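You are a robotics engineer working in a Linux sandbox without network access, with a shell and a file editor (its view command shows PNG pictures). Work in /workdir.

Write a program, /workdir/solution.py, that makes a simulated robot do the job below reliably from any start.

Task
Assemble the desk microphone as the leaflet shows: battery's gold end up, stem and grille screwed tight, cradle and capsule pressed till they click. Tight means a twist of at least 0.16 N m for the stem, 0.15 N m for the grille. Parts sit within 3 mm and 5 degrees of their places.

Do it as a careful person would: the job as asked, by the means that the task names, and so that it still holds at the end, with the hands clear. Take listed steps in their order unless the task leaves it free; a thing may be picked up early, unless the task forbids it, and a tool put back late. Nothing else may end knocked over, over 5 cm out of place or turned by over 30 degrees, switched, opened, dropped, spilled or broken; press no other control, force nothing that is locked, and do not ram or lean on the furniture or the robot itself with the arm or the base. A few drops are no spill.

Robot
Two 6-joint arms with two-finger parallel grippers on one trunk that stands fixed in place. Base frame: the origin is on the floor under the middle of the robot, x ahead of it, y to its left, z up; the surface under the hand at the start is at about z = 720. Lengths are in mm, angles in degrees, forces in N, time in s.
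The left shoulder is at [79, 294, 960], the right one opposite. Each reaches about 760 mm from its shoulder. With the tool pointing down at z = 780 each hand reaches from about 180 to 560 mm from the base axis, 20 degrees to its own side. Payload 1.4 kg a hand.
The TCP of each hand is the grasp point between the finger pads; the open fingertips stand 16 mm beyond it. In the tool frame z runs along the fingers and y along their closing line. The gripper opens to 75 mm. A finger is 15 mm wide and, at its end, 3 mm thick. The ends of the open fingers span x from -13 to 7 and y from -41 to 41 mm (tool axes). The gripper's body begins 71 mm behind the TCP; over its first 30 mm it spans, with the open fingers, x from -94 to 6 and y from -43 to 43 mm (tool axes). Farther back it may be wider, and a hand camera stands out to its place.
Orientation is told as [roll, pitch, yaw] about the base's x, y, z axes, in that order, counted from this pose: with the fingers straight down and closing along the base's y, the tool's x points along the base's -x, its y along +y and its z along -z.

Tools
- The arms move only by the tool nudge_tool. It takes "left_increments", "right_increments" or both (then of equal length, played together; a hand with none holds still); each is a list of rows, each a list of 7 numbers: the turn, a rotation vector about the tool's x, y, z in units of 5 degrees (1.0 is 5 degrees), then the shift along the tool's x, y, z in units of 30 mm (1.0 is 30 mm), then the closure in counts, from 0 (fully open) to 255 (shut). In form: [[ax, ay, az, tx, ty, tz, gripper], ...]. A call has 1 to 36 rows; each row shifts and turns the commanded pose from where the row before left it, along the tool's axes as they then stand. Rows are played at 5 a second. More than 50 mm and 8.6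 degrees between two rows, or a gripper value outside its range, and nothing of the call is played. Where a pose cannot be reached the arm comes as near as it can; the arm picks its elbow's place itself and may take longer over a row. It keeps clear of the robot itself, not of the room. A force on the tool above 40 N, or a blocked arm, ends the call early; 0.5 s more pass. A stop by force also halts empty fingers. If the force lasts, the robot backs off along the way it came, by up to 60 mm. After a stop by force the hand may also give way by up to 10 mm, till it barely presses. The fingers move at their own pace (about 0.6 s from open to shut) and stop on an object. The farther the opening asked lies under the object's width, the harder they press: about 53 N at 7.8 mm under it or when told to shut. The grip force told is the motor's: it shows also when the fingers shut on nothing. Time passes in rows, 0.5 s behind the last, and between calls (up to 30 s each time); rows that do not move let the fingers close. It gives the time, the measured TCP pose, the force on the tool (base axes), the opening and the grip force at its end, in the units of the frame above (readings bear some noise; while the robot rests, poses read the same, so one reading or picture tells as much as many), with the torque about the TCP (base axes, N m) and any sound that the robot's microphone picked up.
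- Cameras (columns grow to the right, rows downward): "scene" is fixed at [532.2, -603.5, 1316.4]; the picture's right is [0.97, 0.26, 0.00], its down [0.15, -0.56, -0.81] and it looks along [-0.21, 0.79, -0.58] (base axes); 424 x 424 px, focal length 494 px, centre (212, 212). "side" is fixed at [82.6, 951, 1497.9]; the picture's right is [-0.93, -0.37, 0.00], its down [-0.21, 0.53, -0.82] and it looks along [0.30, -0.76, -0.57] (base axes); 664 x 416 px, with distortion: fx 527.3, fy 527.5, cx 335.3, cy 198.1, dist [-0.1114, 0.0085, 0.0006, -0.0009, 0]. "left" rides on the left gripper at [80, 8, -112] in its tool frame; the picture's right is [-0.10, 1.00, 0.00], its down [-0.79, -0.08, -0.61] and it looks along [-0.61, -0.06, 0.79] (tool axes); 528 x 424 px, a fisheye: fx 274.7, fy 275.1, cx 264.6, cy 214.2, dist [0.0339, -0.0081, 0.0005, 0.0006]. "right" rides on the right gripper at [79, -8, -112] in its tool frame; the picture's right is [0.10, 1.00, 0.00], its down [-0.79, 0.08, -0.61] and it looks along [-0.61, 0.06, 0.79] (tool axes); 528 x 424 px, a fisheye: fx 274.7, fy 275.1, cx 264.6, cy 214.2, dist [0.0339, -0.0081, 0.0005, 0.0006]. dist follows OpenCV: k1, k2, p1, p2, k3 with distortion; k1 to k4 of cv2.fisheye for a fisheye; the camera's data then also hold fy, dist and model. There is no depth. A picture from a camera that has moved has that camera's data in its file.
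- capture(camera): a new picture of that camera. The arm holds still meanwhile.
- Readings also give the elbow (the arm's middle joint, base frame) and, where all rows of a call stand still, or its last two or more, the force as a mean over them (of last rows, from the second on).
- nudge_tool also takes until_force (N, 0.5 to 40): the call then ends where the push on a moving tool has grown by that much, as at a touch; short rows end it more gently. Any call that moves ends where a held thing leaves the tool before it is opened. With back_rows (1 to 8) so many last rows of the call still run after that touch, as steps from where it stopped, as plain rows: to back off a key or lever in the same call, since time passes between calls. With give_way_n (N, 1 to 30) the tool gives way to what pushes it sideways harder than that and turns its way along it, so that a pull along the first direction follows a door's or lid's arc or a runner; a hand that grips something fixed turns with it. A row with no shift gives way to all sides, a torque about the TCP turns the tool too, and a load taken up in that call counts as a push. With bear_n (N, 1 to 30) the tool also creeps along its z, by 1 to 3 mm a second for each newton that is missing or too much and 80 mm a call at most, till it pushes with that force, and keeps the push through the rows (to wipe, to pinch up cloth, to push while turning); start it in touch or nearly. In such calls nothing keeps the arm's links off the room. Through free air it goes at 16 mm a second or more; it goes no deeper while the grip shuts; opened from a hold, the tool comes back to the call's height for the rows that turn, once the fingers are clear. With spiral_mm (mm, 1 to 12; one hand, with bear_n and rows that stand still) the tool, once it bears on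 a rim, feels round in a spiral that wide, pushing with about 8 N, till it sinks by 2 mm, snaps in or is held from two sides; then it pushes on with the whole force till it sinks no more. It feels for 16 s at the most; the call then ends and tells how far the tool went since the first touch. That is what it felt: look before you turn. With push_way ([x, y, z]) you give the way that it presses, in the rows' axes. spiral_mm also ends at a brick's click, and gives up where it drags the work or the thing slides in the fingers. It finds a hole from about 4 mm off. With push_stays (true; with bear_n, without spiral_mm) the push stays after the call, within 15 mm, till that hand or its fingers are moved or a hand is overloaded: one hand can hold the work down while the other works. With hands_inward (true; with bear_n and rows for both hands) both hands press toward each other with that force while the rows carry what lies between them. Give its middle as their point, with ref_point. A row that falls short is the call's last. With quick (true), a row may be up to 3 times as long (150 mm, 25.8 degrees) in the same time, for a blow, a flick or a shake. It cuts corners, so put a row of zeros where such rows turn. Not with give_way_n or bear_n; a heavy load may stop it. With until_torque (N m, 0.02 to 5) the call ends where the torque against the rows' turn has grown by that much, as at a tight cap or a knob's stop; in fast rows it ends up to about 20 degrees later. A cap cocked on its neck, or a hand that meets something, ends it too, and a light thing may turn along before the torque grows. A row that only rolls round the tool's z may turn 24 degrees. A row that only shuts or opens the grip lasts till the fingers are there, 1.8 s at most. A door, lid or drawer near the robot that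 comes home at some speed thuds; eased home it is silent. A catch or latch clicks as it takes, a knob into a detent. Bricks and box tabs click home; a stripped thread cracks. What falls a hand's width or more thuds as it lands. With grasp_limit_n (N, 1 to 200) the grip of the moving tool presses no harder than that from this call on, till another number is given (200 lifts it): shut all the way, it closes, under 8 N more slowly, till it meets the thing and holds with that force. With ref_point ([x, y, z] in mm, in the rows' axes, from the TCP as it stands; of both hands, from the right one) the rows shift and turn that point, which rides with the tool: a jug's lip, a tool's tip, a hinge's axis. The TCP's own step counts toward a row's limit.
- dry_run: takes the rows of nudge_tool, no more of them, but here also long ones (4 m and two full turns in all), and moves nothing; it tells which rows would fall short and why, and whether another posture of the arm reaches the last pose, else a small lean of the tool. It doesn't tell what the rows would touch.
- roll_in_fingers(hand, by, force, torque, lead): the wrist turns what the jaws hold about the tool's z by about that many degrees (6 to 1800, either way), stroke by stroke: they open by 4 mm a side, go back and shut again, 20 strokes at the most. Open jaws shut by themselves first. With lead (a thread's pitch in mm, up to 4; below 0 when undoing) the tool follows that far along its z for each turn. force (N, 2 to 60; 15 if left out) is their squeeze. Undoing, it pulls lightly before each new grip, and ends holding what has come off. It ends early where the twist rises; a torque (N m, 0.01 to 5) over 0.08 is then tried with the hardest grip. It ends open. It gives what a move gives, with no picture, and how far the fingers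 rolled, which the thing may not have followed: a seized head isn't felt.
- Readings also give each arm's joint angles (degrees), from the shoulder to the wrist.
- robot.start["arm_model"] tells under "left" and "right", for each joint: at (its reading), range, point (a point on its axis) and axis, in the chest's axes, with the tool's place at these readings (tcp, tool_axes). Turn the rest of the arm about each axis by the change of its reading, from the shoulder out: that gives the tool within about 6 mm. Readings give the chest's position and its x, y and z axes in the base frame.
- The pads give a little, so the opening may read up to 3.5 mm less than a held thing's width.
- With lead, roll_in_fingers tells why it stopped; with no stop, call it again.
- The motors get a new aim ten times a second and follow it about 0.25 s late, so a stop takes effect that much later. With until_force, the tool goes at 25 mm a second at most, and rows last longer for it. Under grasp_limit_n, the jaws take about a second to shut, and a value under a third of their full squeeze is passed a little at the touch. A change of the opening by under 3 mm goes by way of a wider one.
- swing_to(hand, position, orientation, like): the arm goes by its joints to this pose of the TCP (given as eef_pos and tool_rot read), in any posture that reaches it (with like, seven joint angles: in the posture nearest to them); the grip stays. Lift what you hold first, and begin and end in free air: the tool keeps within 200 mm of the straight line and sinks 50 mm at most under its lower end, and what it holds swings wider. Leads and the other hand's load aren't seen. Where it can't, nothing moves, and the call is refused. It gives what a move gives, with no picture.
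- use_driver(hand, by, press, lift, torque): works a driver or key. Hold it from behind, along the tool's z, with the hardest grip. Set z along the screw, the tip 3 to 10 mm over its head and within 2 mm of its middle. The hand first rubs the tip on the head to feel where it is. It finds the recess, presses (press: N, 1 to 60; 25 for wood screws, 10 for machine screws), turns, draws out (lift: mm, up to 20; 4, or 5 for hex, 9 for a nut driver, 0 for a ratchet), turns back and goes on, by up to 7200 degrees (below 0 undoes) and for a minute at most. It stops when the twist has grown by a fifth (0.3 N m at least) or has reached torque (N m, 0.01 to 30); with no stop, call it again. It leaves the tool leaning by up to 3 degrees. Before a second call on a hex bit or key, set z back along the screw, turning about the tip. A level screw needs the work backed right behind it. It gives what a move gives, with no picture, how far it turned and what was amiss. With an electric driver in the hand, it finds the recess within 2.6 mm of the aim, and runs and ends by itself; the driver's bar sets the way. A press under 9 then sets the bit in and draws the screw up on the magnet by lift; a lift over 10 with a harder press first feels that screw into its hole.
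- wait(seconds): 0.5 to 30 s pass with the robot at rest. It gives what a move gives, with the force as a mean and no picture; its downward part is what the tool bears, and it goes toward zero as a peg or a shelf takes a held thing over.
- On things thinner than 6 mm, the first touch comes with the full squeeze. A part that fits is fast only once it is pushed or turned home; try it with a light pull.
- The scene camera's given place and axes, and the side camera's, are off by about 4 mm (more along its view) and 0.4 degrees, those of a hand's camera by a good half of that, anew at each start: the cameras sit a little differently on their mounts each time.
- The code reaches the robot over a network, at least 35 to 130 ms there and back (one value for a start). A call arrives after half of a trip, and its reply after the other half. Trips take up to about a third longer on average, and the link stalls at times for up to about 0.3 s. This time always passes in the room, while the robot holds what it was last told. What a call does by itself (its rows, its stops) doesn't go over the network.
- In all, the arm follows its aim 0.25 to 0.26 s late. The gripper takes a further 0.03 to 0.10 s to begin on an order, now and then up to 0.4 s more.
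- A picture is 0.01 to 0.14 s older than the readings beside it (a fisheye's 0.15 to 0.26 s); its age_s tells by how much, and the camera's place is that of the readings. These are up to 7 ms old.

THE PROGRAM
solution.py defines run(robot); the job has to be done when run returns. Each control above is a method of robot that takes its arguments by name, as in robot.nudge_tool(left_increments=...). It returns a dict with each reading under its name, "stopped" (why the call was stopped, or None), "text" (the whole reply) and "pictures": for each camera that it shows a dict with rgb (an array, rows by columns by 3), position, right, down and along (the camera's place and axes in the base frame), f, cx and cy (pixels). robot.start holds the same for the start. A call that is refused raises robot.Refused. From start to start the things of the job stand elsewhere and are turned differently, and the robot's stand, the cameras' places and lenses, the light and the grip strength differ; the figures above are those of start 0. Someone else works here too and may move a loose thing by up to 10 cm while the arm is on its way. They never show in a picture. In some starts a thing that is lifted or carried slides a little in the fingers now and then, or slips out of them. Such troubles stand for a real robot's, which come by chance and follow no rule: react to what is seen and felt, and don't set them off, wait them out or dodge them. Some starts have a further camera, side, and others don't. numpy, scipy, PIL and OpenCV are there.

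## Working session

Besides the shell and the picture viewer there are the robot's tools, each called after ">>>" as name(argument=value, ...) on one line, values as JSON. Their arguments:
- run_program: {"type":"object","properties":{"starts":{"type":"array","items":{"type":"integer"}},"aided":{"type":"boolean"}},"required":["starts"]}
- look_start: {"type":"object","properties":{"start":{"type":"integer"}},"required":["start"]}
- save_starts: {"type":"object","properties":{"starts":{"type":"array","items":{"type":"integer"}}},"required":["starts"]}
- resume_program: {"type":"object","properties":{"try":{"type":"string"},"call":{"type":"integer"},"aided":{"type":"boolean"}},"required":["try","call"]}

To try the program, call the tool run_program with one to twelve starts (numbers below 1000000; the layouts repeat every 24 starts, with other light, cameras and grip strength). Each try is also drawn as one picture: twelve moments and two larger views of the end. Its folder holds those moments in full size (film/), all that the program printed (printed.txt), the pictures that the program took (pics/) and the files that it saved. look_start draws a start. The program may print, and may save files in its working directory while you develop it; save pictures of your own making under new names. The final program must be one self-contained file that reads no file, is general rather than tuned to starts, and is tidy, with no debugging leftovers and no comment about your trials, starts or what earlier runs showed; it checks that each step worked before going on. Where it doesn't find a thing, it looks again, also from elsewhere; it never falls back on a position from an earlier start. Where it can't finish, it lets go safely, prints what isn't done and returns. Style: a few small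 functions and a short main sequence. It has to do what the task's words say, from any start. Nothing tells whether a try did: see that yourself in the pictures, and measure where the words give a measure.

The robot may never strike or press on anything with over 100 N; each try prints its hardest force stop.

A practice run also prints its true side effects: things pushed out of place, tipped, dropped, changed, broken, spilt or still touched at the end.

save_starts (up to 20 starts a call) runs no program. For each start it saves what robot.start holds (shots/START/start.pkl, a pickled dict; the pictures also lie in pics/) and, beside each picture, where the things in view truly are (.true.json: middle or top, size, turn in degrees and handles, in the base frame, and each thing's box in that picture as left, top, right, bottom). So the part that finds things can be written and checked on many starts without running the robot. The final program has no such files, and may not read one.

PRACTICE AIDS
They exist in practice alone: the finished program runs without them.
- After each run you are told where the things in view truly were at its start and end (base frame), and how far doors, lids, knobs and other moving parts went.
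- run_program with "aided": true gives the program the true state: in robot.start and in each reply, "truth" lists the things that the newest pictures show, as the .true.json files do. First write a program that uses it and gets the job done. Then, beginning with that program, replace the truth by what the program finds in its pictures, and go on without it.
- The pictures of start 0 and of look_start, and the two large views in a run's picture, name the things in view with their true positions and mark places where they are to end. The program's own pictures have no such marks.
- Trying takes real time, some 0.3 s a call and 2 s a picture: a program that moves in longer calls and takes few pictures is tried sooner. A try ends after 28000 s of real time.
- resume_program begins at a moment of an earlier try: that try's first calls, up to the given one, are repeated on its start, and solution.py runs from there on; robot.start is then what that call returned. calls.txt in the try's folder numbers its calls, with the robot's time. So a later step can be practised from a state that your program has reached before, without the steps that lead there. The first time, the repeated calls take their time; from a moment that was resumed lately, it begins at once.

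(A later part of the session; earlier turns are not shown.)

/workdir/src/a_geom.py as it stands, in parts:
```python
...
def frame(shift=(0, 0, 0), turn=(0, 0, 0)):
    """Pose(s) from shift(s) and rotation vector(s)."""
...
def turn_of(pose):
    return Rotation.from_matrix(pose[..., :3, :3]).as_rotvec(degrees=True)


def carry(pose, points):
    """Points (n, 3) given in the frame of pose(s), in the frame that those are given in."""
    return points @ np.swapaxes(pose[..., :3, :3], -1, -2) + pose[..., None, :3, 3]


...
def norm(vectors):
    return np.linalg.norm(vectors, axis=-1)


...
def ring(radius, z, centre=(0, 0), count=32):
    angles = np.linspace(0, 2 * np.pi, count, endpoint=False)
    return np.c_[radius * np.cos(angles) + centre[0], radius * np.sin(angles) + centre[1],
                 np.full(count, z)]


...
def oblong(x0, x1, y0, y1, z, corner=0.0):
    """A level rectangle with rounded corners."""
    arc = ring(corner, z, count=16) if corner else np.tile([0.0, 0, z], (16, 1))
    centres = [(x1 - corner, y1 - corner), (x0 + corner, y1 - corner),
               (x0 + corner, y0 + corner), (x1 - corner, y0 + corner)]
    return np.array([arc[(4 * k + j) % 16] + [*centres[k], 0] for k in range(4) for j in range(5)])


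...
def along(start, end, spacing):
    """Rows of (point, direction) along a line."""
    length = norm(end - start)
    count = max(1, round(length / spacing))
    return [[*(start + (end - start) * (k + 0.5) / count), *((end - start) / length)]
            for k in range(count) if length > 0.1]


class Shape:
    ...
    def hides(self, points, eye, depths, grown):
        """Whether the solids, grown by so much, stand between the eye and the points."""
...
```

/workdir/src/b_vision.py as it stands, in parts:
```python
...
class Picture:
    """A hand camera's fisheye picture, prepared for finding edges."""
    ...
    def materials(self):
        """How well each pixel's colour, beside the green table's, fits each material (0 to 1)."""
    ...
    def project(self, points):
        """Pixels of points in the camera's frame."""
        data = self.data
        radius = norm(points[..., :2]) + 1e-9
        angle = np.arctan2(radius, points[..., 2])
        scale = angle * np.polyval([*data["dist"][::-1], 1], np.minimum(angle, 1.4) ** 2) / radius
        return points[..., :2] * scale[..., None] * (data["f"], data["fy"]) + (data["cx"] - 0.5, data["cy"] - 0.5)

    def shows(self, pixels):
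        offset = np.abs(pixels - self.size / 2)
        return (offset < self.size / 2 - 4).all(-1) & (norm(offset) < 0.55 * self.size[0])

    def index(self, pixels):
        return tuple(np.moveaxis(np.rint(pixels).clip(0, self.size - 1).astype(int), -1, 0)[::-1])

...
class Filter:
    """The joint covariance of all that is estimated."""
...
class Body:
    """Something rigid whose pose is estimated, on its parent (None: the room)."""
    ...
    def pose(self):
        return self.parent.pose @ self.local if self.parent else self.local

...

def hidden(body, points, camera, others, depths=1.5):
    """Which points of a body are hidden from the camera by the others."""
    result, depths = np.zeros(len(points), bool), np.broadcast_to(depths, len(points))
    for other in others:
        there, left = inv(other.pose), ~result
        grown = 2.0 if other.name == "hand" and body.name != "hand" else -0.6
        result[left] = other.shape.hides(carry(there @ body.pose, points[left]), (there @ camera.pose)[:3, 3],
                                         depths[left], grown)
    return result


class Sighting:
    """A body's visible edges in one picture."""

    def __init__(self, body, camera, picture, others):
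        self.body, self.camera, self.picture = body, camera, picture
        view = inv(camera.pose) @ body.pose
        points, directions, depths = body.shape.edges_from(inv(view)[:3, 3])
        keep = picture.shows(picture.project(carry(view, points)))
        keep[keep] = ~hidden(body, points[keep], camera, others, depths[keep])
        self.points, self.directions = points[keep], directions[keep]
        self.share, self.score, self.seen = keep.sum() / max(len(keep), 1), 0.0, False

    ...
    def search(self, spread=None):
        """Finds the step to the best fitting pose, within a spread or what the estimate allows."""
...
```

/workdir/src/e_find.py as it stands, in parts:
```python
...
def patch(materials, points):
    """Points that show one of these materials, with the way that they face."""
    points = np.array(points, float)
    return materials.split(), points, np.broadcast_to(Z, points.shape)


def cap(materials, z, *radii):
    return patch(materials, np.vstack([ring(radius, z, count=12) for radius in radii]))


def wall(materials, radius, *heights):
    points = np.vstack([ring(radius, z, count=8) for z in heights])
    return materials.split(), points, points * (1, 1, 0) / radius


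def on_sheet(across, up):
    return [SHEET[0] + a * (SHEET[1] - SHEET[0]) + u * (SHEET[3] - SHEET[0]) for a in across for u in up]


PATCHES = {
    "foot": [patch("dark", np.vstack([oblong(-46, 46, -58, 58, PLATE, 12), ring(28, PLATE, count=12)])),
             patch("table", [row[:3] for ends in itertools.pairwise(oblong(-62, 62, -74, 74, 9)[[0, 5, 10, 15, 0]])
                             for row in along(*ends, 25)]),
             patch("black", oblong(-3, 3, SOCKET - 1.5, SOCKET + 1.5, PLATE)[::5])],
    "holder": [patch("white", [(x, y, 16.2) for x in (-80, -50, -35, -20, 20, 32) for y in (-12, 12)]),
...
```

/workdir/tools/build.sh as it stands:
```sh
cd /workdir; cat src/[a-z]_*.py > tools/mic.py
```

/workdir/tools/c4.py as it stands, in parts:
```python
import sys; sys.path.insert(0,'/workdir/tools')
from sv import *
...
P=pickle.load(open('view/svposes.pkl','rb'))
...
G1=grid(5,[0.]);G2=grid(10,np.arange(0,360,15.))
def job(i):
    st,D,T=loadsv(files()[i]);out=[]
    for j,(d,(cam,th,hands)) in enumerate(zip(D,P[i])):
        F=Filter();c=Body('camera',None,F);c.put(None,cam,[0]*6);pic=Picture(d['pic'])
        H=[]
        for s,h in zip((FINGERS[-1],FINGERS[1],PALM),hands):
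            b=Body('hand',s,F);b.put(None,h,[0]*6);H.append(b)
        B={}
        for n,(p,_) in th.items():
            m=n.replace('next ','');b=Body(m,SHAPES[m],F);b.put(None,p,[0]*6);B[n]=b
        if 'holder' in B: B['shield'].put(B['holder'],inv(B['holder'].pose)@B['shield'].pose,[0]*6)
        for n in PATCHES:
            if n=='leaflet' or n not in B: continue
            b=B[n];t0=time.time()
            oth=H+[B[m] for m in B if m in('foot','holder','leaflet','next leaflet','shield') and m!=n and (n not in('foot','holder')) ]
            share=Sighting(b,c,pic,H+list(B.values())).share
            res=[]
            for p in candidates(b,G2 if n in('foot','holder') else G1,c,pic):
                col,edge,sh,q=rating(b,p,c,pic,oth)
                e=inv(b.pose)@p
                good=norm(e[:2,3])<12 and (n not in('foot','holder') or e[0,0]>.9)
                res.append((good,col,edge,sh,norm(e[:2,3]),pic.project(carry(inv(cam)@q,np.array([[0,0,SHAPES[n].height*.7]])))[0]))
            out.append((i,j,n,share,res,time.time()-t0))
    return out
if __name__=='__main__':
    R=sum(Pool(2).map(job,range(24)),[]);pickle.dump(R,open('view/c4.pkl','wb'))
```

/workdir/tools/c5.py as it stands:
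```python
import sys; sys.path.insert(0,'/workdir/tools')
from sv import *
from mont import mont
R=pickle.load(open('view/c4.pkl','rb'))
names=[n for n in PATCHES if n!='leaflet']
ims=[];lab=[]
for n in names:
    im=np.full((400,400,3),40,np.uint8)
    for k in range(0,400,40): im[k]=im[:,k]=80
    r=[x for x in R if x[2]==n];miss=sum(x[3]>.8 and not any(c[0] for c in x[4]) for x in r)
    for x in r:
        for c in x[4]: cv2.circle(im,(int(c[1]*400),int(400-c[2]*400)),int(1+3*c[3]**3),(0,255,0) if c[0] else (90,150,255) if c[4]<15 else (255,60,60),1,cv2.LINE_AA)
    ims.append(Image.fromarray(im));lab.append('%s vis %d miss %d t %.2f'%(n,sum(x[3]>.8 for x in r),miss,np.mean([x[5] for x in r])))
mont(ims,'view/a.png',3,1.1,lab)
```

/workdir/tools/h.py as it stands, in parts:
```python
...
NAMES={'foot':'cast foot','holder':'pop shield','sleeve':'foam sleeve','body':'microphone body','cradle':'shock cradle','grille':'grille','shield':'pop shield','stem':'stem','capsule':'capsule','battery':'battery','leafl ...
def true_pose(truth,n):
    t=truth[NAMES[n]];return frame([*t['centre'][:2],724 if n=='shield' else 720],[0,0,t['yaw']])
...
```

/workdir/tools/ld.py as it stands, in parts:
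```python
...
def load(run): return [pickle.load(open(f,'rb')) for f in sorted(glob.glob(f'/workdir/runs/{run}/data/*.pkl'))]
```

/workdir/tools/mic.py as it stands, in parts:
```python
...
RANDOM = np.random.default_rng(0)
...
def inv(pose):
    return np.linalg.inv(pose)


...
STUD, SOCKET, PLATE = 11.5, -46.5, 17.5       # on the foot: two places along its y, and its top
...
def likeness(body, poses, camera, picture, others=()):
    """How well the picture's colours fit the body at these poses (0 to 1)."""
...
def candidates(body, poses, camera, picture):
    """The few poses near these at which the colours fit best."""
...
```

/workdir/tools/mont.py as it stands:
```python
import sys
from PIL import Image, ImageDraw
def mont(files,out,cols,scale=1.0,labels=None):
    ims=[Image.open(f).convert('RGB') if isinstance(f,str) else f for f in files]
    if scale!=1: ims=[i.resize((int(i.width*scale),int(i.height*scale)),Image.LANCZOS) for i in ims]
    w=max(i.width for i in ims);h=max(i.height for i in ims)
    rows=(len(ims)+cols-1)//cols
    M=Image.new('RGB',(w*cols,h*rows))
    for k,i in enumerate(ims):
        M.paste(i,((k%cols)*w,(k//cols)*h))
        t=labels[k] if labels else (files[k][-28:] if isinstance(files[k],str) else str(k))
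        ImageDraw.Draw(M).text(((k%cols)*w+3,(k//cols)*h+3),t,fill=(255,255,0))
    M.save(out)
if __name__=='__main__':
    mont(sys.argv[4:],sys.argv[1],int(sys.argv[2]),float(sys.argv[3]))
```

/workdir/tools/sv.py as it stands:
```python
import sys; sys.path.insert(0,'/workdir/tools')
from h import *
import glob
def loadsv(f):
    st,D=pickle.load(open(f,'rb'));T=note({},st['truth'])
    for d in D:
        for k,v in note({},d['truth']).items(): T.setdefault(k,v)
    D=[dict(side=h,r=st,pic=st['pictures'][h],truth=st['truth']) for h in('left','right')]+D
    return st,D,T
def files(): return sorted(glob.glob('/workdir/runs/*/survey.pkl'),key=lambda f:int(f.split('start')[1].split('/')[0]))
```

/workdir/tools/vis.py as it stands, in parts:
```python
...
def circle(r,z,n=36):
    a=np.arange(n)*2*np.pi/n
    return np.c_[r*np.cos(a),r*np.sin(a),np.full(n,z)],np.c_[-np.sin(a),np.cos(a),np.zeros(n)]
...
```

View /workdir/view/a.png

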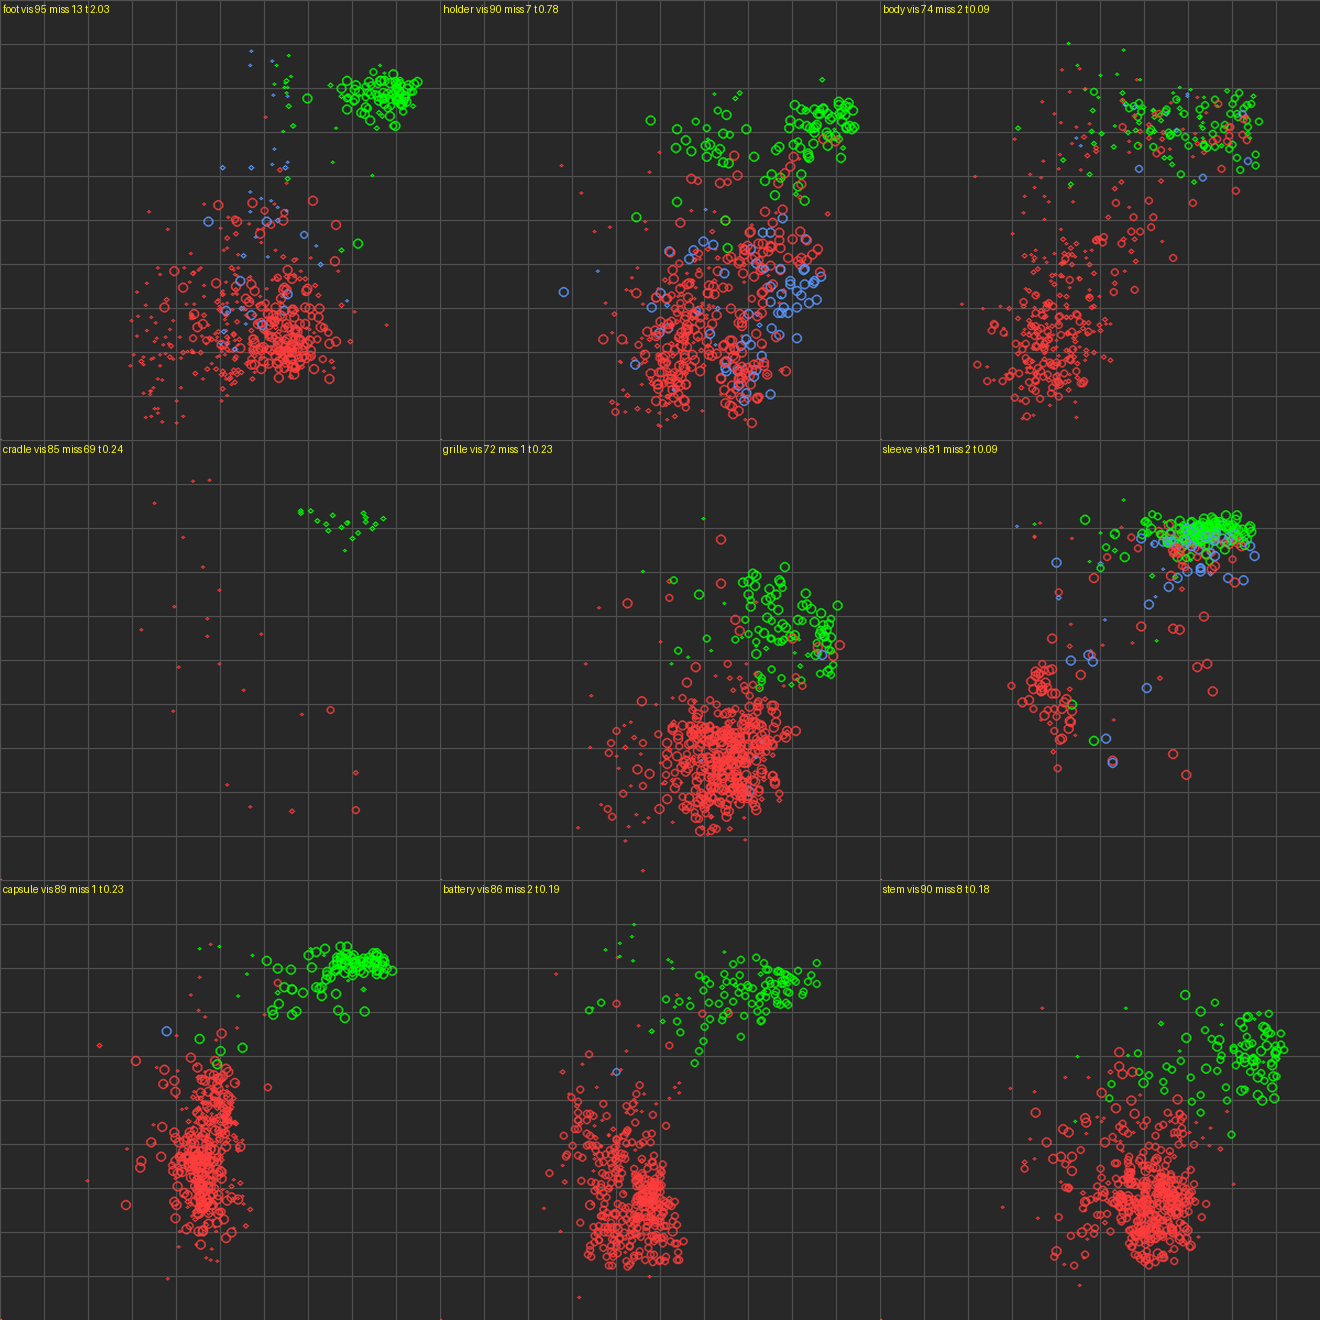

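```bash
cd /workdir; cat > tools/c6.py <<'E'
import sys; sys.path.insert(0,'/workdir/tools')
from c4 import *
R=pickle.load(open('view/c4.pkl','rb'))
np.set_printoptions(precision=2)
from mont import mont
ims=[];lab=[]
for n in sys.argv[1:]:
  k=0
  for x in R:
    if x[2]==n and x[3]>.8 and not any(c[0] for c in x[4]):
        i,j=x[:2];st,D,T=loadsv(files()[i]);cam,th,hands=P[i][j];pic=Picture(D[j]['pic'])
        v=inv(cam)@th[n][0];sh=[]
        im=cv2.resize(D[j]['pic']['rgb'],None,fx=2,fy=2,interpolation=cv2.INTER_CUBIC)
        for m,p,nn in PATCHES[n]:
            u=pic.project(carry(v,p));r=inv(v)[:3,3]-p;w=((r*nn).sum(1)/norm(r)).clip(0)
            f=np.max([pic.materials[a][pic.index(u)] for a in m],0);sh.append((w*f).sum()/(w.sum()+1e-9))
            for a,b,c in zip(u,f,w):
                if c>0: cv2.circle(im,(int(a[0]*2+1),int(a[1]*2+1)),1,(int(255-255*b),int(255*b),255),-1)
        u=pic.project(v[None,:3,3])[0]*2
        ims.append(Image.fromarray(im).crop((u[0]-130,u[1]-130,u[0]+130,u[1]+130)));lab.append('%s %d %d %s'%(n,i,j,np.array(sh)))
        k+=1
        if k>=6:break
mont(ims,'view/a.png',6,1,lab)
E
python3 tools/c6.py cradle foot holder stem
```

```text
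(no output)
```

View /workdir/view/a.png

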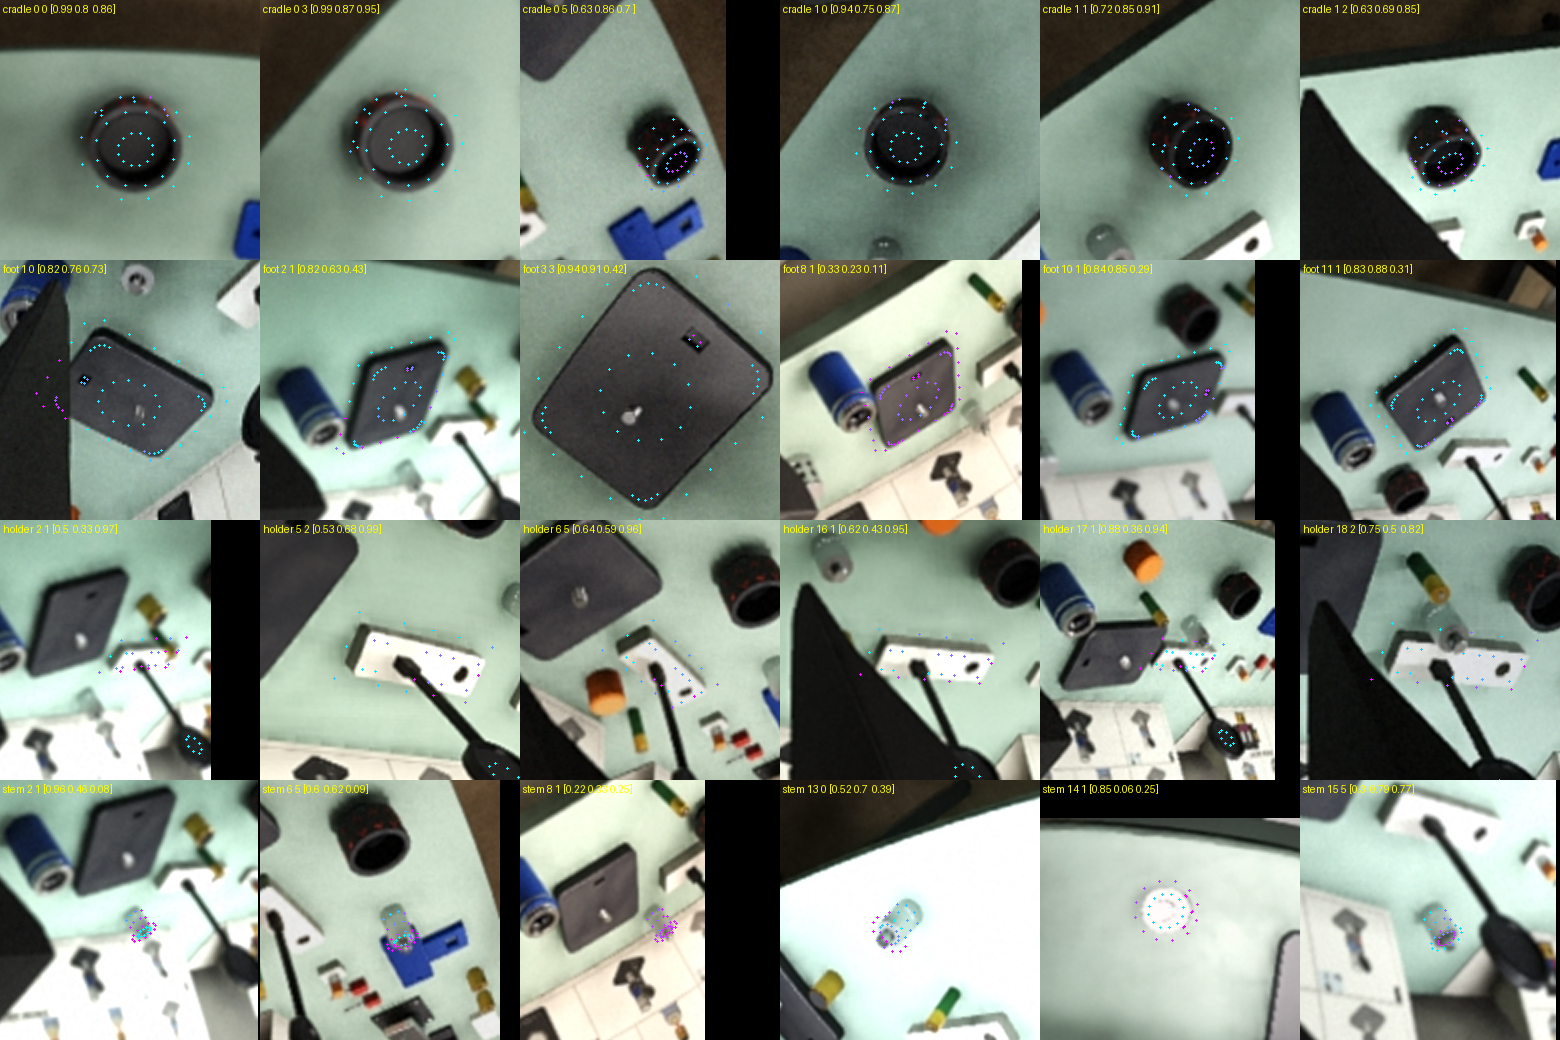

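```bash
cd /workdir; python3 - <<'E'
import sys; sys.path.insert(0,'tools')
from c4 import *
R=pickle.load(open('view/c4.pkl','rb'))
np.set_printoptions(precision=2)
for x in [x for x in R if x[2]=='cradle'][:6]: print(x[:4],[np.array(c[:5],float) for c in x[4]])
for x in [x for x in R if x[2]=='foot' and x[3]>.8 and not any(c[0] for c in x[4])][:8]: print(x[:4],[(np.array(c[1:5],float),c[5].round()) for c in x[4]])
st,D,T=loadsv(files()[0]);cam,th,hands=P[0][0];pic=Picture(D[0]['pic'])
F=Filter();c=Body('camera',None,F);c.put(None,cam,[0]*6);b=Body('cradle',SHAPES['cradle'],F);b.put(None,th['cradle'][0],[0]*6)
s=likeness(b,G1,c,pic);print(s.max(),G1[s.argmax()][:3,3],b.pose[:3,3],likeness(b,b.pose,c,pic))
print([p[:3,3] for p in candidates(b,G1,c,pic)])
E
```

```text
(0, 0, 'cradle', np.float64(0.8181818181818182)) [array([  0. ,   0. ,   0. ,   0. , 286.6]), array([  0.  ,   0.  ,   0.  ,   0.  , 467.41]), array([  0.  ,   0.  ,   0.  ,   0.  , 487.74]), array([  0.  ,   0.  ,   0.  ,   0.  , 333.84])]
(0, 1, 'cradle', np.float64(0.0)) [array([  0.  ,   0.  ,   0.  ,   0.  , 459.21]), array([  0.  ,   0.  ,   0.  ,   0.  , 429.89]), array([  0.  ,   0.  ,   0.  ,   0.  , 444.73]), array([  0.  ,   0.  ,   0.  ,   0.  , 433.05])]
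(0, 2, 'cradle', np.float64(0.1318181818181818)) [array([  0.  ,   0.  ,   0.  ,   0.  , 275.55]), array([  0.  ,   0.  ,   0.  ,   0.  , 320.53]), array([  0.  ,   0.  ,   0.  ,   0.  , 294.65]), array([  0.  ,   0.  ,   0.  ,   0.  , 246.63])]
(0, 3, 'cradle', np.float64(0.8181818181818182)) [array([  0.  ,   0.  ,   0.  ,   0.  , 633.81]), array([  0.  ,   0.  ,   0.  ,   0.  , 641.86]), array([  0.  ,   0.  ,   0.  ,   0.  , 716.26]), array([  0.  ,   0.  ,   0.  ,   0.  , 439.89])]
(0, 4, 'cradle', np.float64(0.0)) [array([  0.,   0.,   0.,   0., 442.]), array([  0.  ,   0.  ,   0.  ,   0.  , 411.46]), array([  0.  ,   0.  ,   0.  ,   0.  , 509.46]), array([  0.  ,   0.  ,   0.  ,   0.  , 468.59])]
(0, 5, 'cradle', np.float64(0.8590909090909091)) [array([  0.  ,   0.  ,   0.  ,   0.  , 418.67]), array([  0. ,   0. ,   0. ,   0. , 357.5]), array([  0.  ,   0.  ,   0.  ,   0.  , 304.94]), array([  0.  ,   0.  ,   0.  ,   0.  , 355.65])]
(1, 0, 'foot', np.float64(0.8082191780821918)) [(array([ 0.54,  0.39,  0.38, 77.48]), array([187., 226.])), (array([ 0.59,  0.26,  1.  , 27.7 ]), array([237., 240.])), (array([  0.58,   0.27,   0.34, 401.96]), array([235.,  -9.])), (array([  0.62,   0.2 ,   0.73, 363.18]), array([206.,  17.]))]
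(2, 1, 'foot', np.float64(1.0)) [(array([ 0.62,  0.27,  1.  , 38.66]), array([474., 235.])), (array([ 0.49,  0.36,  1.  , 27.15]), array([469., 242.])), (array([  0.34,   0.11,   0.18, 246.81]), array([363., 251.])), (array([ 0.42,  0.35,  1.  , 36.06]), array([459., 246.]))]
(3, 3, 'foot', np.float64(1.0)) [(array([  0.6 ,   0.48,   0.38, 313.66]), array([-3., 90.])), (array([ 0.57,  0.28,  1.  , 14.67]), array([203., 115.])), (array([  0.63,   0.22,   0.79, 307.79]), array([ 13., 126.])), (array([  0.6 ,   0.21,   0.68, 288.04]), array([14., 80.]))]
(8, 1, 'foot', np.float64(0.9387755102040817)) [(array([  0.3 ,   0.19,   0.21, 308.11]), array([356., 236.])), (array([  0.32,   0.18,   0.7 , 294.63]), array([385., 198.])), (array([  0.  ,   0.  ,   0.  , 242.82]), array([381., 286.])), (array([  0.3 ,   0.27,   0.39, 328.74]), array([345., 231.]))]
(10, 1, 'foot', np.float64(1.0)) [(array([ 0.64,  0.2 ,  1.  , 46.31]), array([494., 210.])), (array([ 0.64,  0.32,  1.  , 74.48]), array([495., 201.])), (array([ 0.62,  0.28,  1.  , 71.65]), array([487., 204.])), (array([  0.44,   0.31,   0.34, 201.82]), array([424., 277.]))]
(11, 1, 'foot', np.float64(1.0)) [(array([ 0.71,  0.54,  1.  , 24.62]), array([468., 235.])), (array([ 0.68,  0.23,  1.  , 37.22]), array([474., 228.])), (array([  0.  ,   0.  ,   0.  , 233.75]), array([369., 276.])), (array([  0.31,   0.28,   0.17, 217.5 ]), array([375., 259.]))]
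(14, 0, 'foot', np.float64(1.0)) [(array([  0.65,   0.19,   0.84, 318.22]), array([ 17., 170.])), (array([  0.54,   0.37,   0.41, 340.6 ]), array([ -6., 148.])), (array([  0.49,   0.31,   0.81, 350.56]), array([ 10., 182.])), (array([  0.57,   0.2 ,   0.78, 323.01]), array([ 10., 164.]))]
(14, 1, 'foot', np.float64(1.0)) [(array([  0.47,   0.26,   0.36, 203.32]), array([344., 243.])), (array([  0.41,   0.19,   0.34, 190.5 ]), array([364., 234.])), (array([  0.46,   0.14,   0.46, 158.63]), array([353., 219.])), (array([  0.31,   0.24,   0.23, 188.45]), array([356., 233.]))]
0.8364535480832068 [590. 395. 720.] [356.93 227.55 720.  ] 0.7769900396550995
[array([587.59, 396.42, 720.  ]), array([711.71, -76.06, 720.  ]), array([ 715.99, -104.4 ,  720.  ]), array([632.66, 418.86, 720.  ])]
```

```bash
cd /workdir; python3 - <<'E'
s=open('src/b_vision.py').read()
a=s.index("def hidden(");b=s.index("class Sighting:")
s=s[:a]+'''def hidden(points, camera, bodies, depths=1.5):
    """Which points, each allowed to lie so deep under a surface, these bodies hide from the camera."""
    result, depths = np.zeros(len(points), bool), np.broadcast_to(depths, len(points))
    for body in bodies:
        there, left = inv(body.pose), ~result
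        result[left] = body.shape.hides(carry(there, points[left]), (there @ camera.pose)[:3, 3], depths[left],
                                        2.0 if body.name == "hand" else -0.6)
    return result


'''+s[b:]
s=s.replace("~hidden(body, points[keep], camera, others, depths[keep])","~hidden(carry(body.pose, points[keep]), camera, others, depths[keep])")
open('src/b_vision.py','w').write(s)
s=open('src/e_find.py').read()
a=s.index("PATCHES = {")
s=s[:a]+'''PATCHES = {                                   # the first two serve the coarse search
    "foot": [patch("dark", np.vstack([oblong(-44, 44, -56, 56, PLATE, 12)[::2], ring(28, PLATE, count=10)])),
             patch("table", [row[:3] for ends in itertools.pairwise(oblong(-62, 62, -74, 74, 9)[[0, 5, 10, 15, 0]])
                             for row in along(*ends, 25)]),
             patch("black", oblong(-3, 3, SOCKET - 1.5, SOCKET + 1.5, PLATE)[::5])],
    "holder": [patch("white", [(x, y, 16.2) for x in (-80, -50, -35, -20, 20, 32) for y in (-12, 12)]),
               patch("table", [(x, y, 8) for x in (-95, -55, -25, 5, 47) for y in (-30, 30)] + [(-98, 0, 8), (50, 0, 8)]),
               patch("dark black", carry(frame((0, 0, 150), (90, 0, 0)), ring(12, 0, count=8)))],
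    "leaflet": [patch("white steel", on_sheet(np.linspace(0.02, 0.98, 16), [0.02])),
                patch("table", [(x, -68, 0) for x in np.linspace(-200, 200, 16)]),
                patch("white steel", on_sheet([0.02, 0.98], [0.02, 0.05, 0.08, 0.11])),
                patch("table", on_sheet([-0.02, 1.02], [0, 0.02, 0.04, 0.06]))],
    "body": [wall("blue", 20.9, 10, 25, 40), cap("steel", 71, 16), cap("table blue", 71, 26)],
    "cradle": [cap("dark black", 41, 10, 23), cap("table", 27, 38), wall("cord black", 26.7, 20, 33)],
    "grille": [cap("steel", 47, 7, 16), cap("table mirror", 47, 27), wall("mirror", 22, 12, 30)],
    "sleeve": [cap("orange", 32, 6, 13), wall("orange", 17.4, 8, 20), cap("table orange", 32, 22)],
    "capsule": [cap("dark", 32, 3, 7), wall("gold", 12.9, 8, 20), cap("table gold", 32, 17)],
    "battery": [cap("gold", 48.7, 4.5), wall("green", 6.9, 8, 17, 26), cap("table gold green", 48.7, 11)],
    "stem": [cap("steel", 36, 9.5), cap("table mirror", 36, 17), wall("mirror", 13, 10, 22)],
}
LEEWAY = np.array([1.5, 1.5, 2.5, 1, 1, 1.5])  # how far a find by colours may be from the edges' fit


def likeness(patches, poses, camera, picture, others=()):
    """How well the picture's colours fit the patches at these poses (0 to 1)."""
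    views, shares = inv(camera.pose) @ poses, []
    eyes = inv(views)[..., None, :3, 3]
    for materials, points, normals in patches:
        pixels = picture.project(carry(views, points))
        weights = (((eyes - points) * normals).sum(-1) / norm(eyes - points)).clip(0) * picture.shows(pixels)
        if others:
            weights *= ~hidden(carry(poses, points), camera, others)
        fits = np.max([picture.materials[name][picture.index(pixels)] for name in materials], axis=0)
        doubt = 0.05 * len(points)
        shares.append(((weights * fits).sum(-1) + 0.3 * doubt) / (weights.sum(-1) + doubt))
    return np.prod(shares, axis=0) ** (1 / len(shares))


def candidates(body, places, yaws, camera, picture, others):
    """The few poses, near these places and yaws, at which the body's colours fit best."""
    patches = PATCHES[body.name][:2 if body.name != "leaflet" else 4]
    middles = places + patches[0][1][:, 2].mean() * Z
    keep = picture.shows(picture.project(carry(inv(camera.pose), middles))) | (body.name == "leaflet")
    keep[keep] = likeness(patches[:1], frame(places[keep], yaws[0] * Z), camera, picture) > 0.15
    keep[keep] = ~hidden(middles[keep], camera, others)
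    poses = frame(places[keep, None], np.outer(yaws, Z)).reshape(-1, 4, 4)
    scores = likeness(patches, poses, camera, picture)
    for _ in range(5):
        if not len(scores) or scores.max() < 0.45:
            break
        pose = poses[scores.argmax()]
        scores[(norm(poses[:, :3, 3] - pose[:3, 3]) < 25) & (poses[:, :3, 0] @ pose[:3, 0] > 0.8)] = 0
        for width in (3, 1.5):
            tries = pose @ frame(*np.split(RANDOM.normal(0, width, (150, 6)) * body.freedom, 2, axis=1))
            pose = tries[likeness(patches, tries, camera, picture).argmax()]
        yield pose


def rating(body, pose, camera, picture, others):
    """How well colours and edges fit the body near a pose, and where they do."""
    kept, body.local = body.local, pose
    sighting = Sighting(body, camera, picture, [body, *others])
    score = 0
    if len(sighting.points) >= 14:
        sighting.search(LEEWAY)
        body.local = pose @ frame(sighting.step[:3], sighting.step[3:])
        score = likeness(PATCHES[body.name], body.local, camera, picture, others)
    pose, body.local = body.local, kept
    return score, sighting.score, sighting.share, pose
'''
open('src/e_find.py','w').write(s)
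s=open('tools/c4.py').read()
s=s.replace("candidates(b,G2 if n in('foot','holder') else G1,c,pic)","candidates(b,*((C2,np.arange(0,360,15.)) if n in('foot','holder') else (C1,[0.])),c,pic,oth)")
s=s.replace("G1=grid","C1,C2=[np.mgrid[150:780:s,-430:430:s,720:721].reshape(3,-1).T.astype(float) for s in(5,10)]\nG1=grid")
s=s.replace("e=inv(b.pose)@p\n","e=inv(b.pose)@q\n").replace("good=norm(e[:2,3])<12","ray=b.pose[:3,3]-cam[:3,3];ray/=norm(ray);dd=q[:3,3]-b.pose[:3,3];dd-=ray*(dd@ray)\n                good=norm(dd)<8")
open('tools/c4.py','w').write(s)
E
sh tools/build.sh; time OMP_NUM_THREADS=1 OPENBLAS_NUM_THREADS=1 python3 tools/c4.py; python3 tools/c5.py
```

```text
real	3m25.352s
user	6m23.223s
sys	0m14.758s
```

View /workdir/view/a.png

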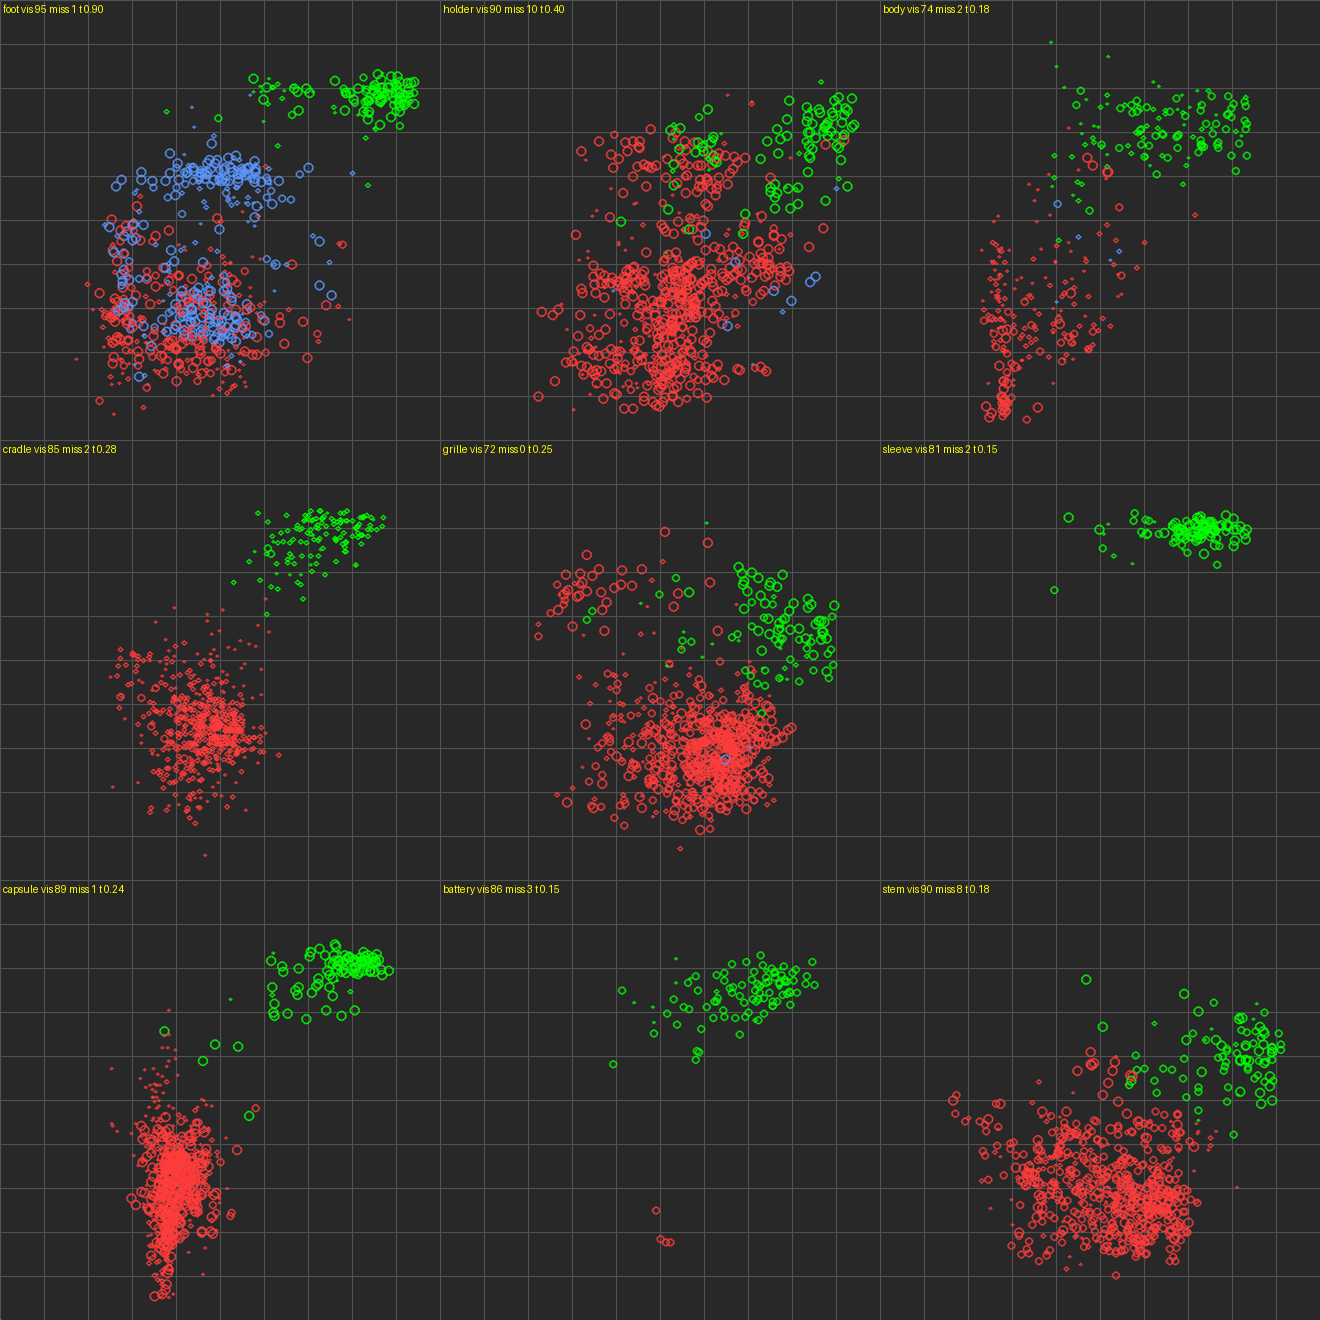

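```bash
cd /workdir; python3 - <<'E'
import sys; sys.path.insert(0,'tools')
from sv import *
P=pickle.load(open('view/svposes.pkl','rb'))
for f,PP in zip(files(),P):
    st,D,T=loadsv(f);th=PP[-1][1];H=inv(true_pose(T,'holder'));o=[]
    for n in('leaflet','next leaflet'):
        if NAMES[n] in T:
            e=H@true_pose(T,n);o+=[*e[:2,3],turn_of(e)[2]]
    print(np.array(o),true_pose(T,'holder')[:2,3],T['pop shield']['yaw'],'foot',true_pose(T,'foot')[:2,3],T['cast foot']['yaw'],st['arm_model']['left']['point'][0][:2])
E
```

```text
[ 115.  154.    0. -419.  169.    0.] [500. 141.] -90.0 foot [370.  21.] 9.0 [60.0, 300.0]
[ 130.8  167.6    0.  -419.3  167.6    0. ] [431. 206.] -45.0 foot [543.  82.] -40.0 [60.0, 300.0]
[131. 169.   0.] [550. 141.] -90.0 foot [497.  -2.] -73.0 [60.0, 300.0]
[ 161.  173.    0. -419.  169.    0.] [400. 241.] -90.0 foot [321.  86.] -125.0 [60.0, 300.0]
[ 131.  169.    0. -419.  169.    0.] [450.  91.] -90.0 foot [352. -30.] -29.0 [60.0, 300.0]
[  64.  151.    0. -419.  169.    0.] [350. 141.] -90.0 foot [313.   4.] -112.0 [60.0, 300.0]
[134. 168.   2.] [500. 191.] -90.0 foot [504.  59.] 91.0 [60.0, 300.0]
[ 131.  169.    0. -419.  169.    0.] [450.  91.] -90.0 foot [377. -58.] 75.0 [60.0, 300.0]
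[ 130.8  167.6    0.  -418.6  168.3    0. ] [431. 206.] -45.0 foot [494.  84.] -45.0 [60.0, 300.0]
[ 171.  167.    0. -419.  169.    0.] [450.  41.] -90.0 foot [456. -80.] 119.0 [60.0, 300.0]
[176. 173.   0.] [550. 191.] -90.0 foot [534.  60.] -167.0 [60.0, 300.0]
[ 131.  169.    0. -419.  169.    0.] [550. 141.] -90.0 foot [462.  12.] 146.0 [60.0, 300.0]
[167. 154.   1.] [500. 241.] -90.0 foot [504. 130.] 6.0 [60.0, 300.0]
[ 147.  147.    0. -419.  169.    0.] [450.  91.] -90.0 foot [ 379. -112.] 101.0 [60.0, 300.0]
[ 131.  169.    0. -419.  169.    0.] [350. 141.] -90.0 foot [264.  19.] 93.0 [60.0, 300.0]
[182. 140.  -8.] [550. 191.] -90.0 foot [509.  60.] -90.0 [60.0, 300.0]
[ 115.  170.   -1. -419.  169.    0.] [500.  91.] -90.0 foot [ 412. -198.] 58.0 [60.0, 300.0]
[142. 161.   0.] [550. 191.] -90.0 foot [558.  77.] 10.0 [60.0, 300.0]
[ 131.  169.    0. -419.  169.    0.] [450.  91.] -90.0 foot [408. -40.] -90.0 [60.0, 300.0]
[ 131.  169.    0. -419.  169.    0.] [450.  41.] -90.0 foot [467. -96.] -70.0 [60.0, 300.0]
[ 166.  160.   -1. -419.  169.    0.] [550. 191.] -90.0 foot [441. 140.] 77.0 [60.0, 300.0]
[ 157.  175.    0. -419.  169.    0.] [450.  91.] -90.0 foot [406. -79.] -166.0 [60.0, 300.0]
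[  81.  152.    0. -419.  169.    0.] [500.  -9.] -90.0 foot [ 458. -140.] -90.0 [60.0, 300.0]
[ 193.  172.   -1. -419.  169.    0.] [400. 141.] -90.0 foot [367.   3.] 83.0 [60.0, 300.0]
```

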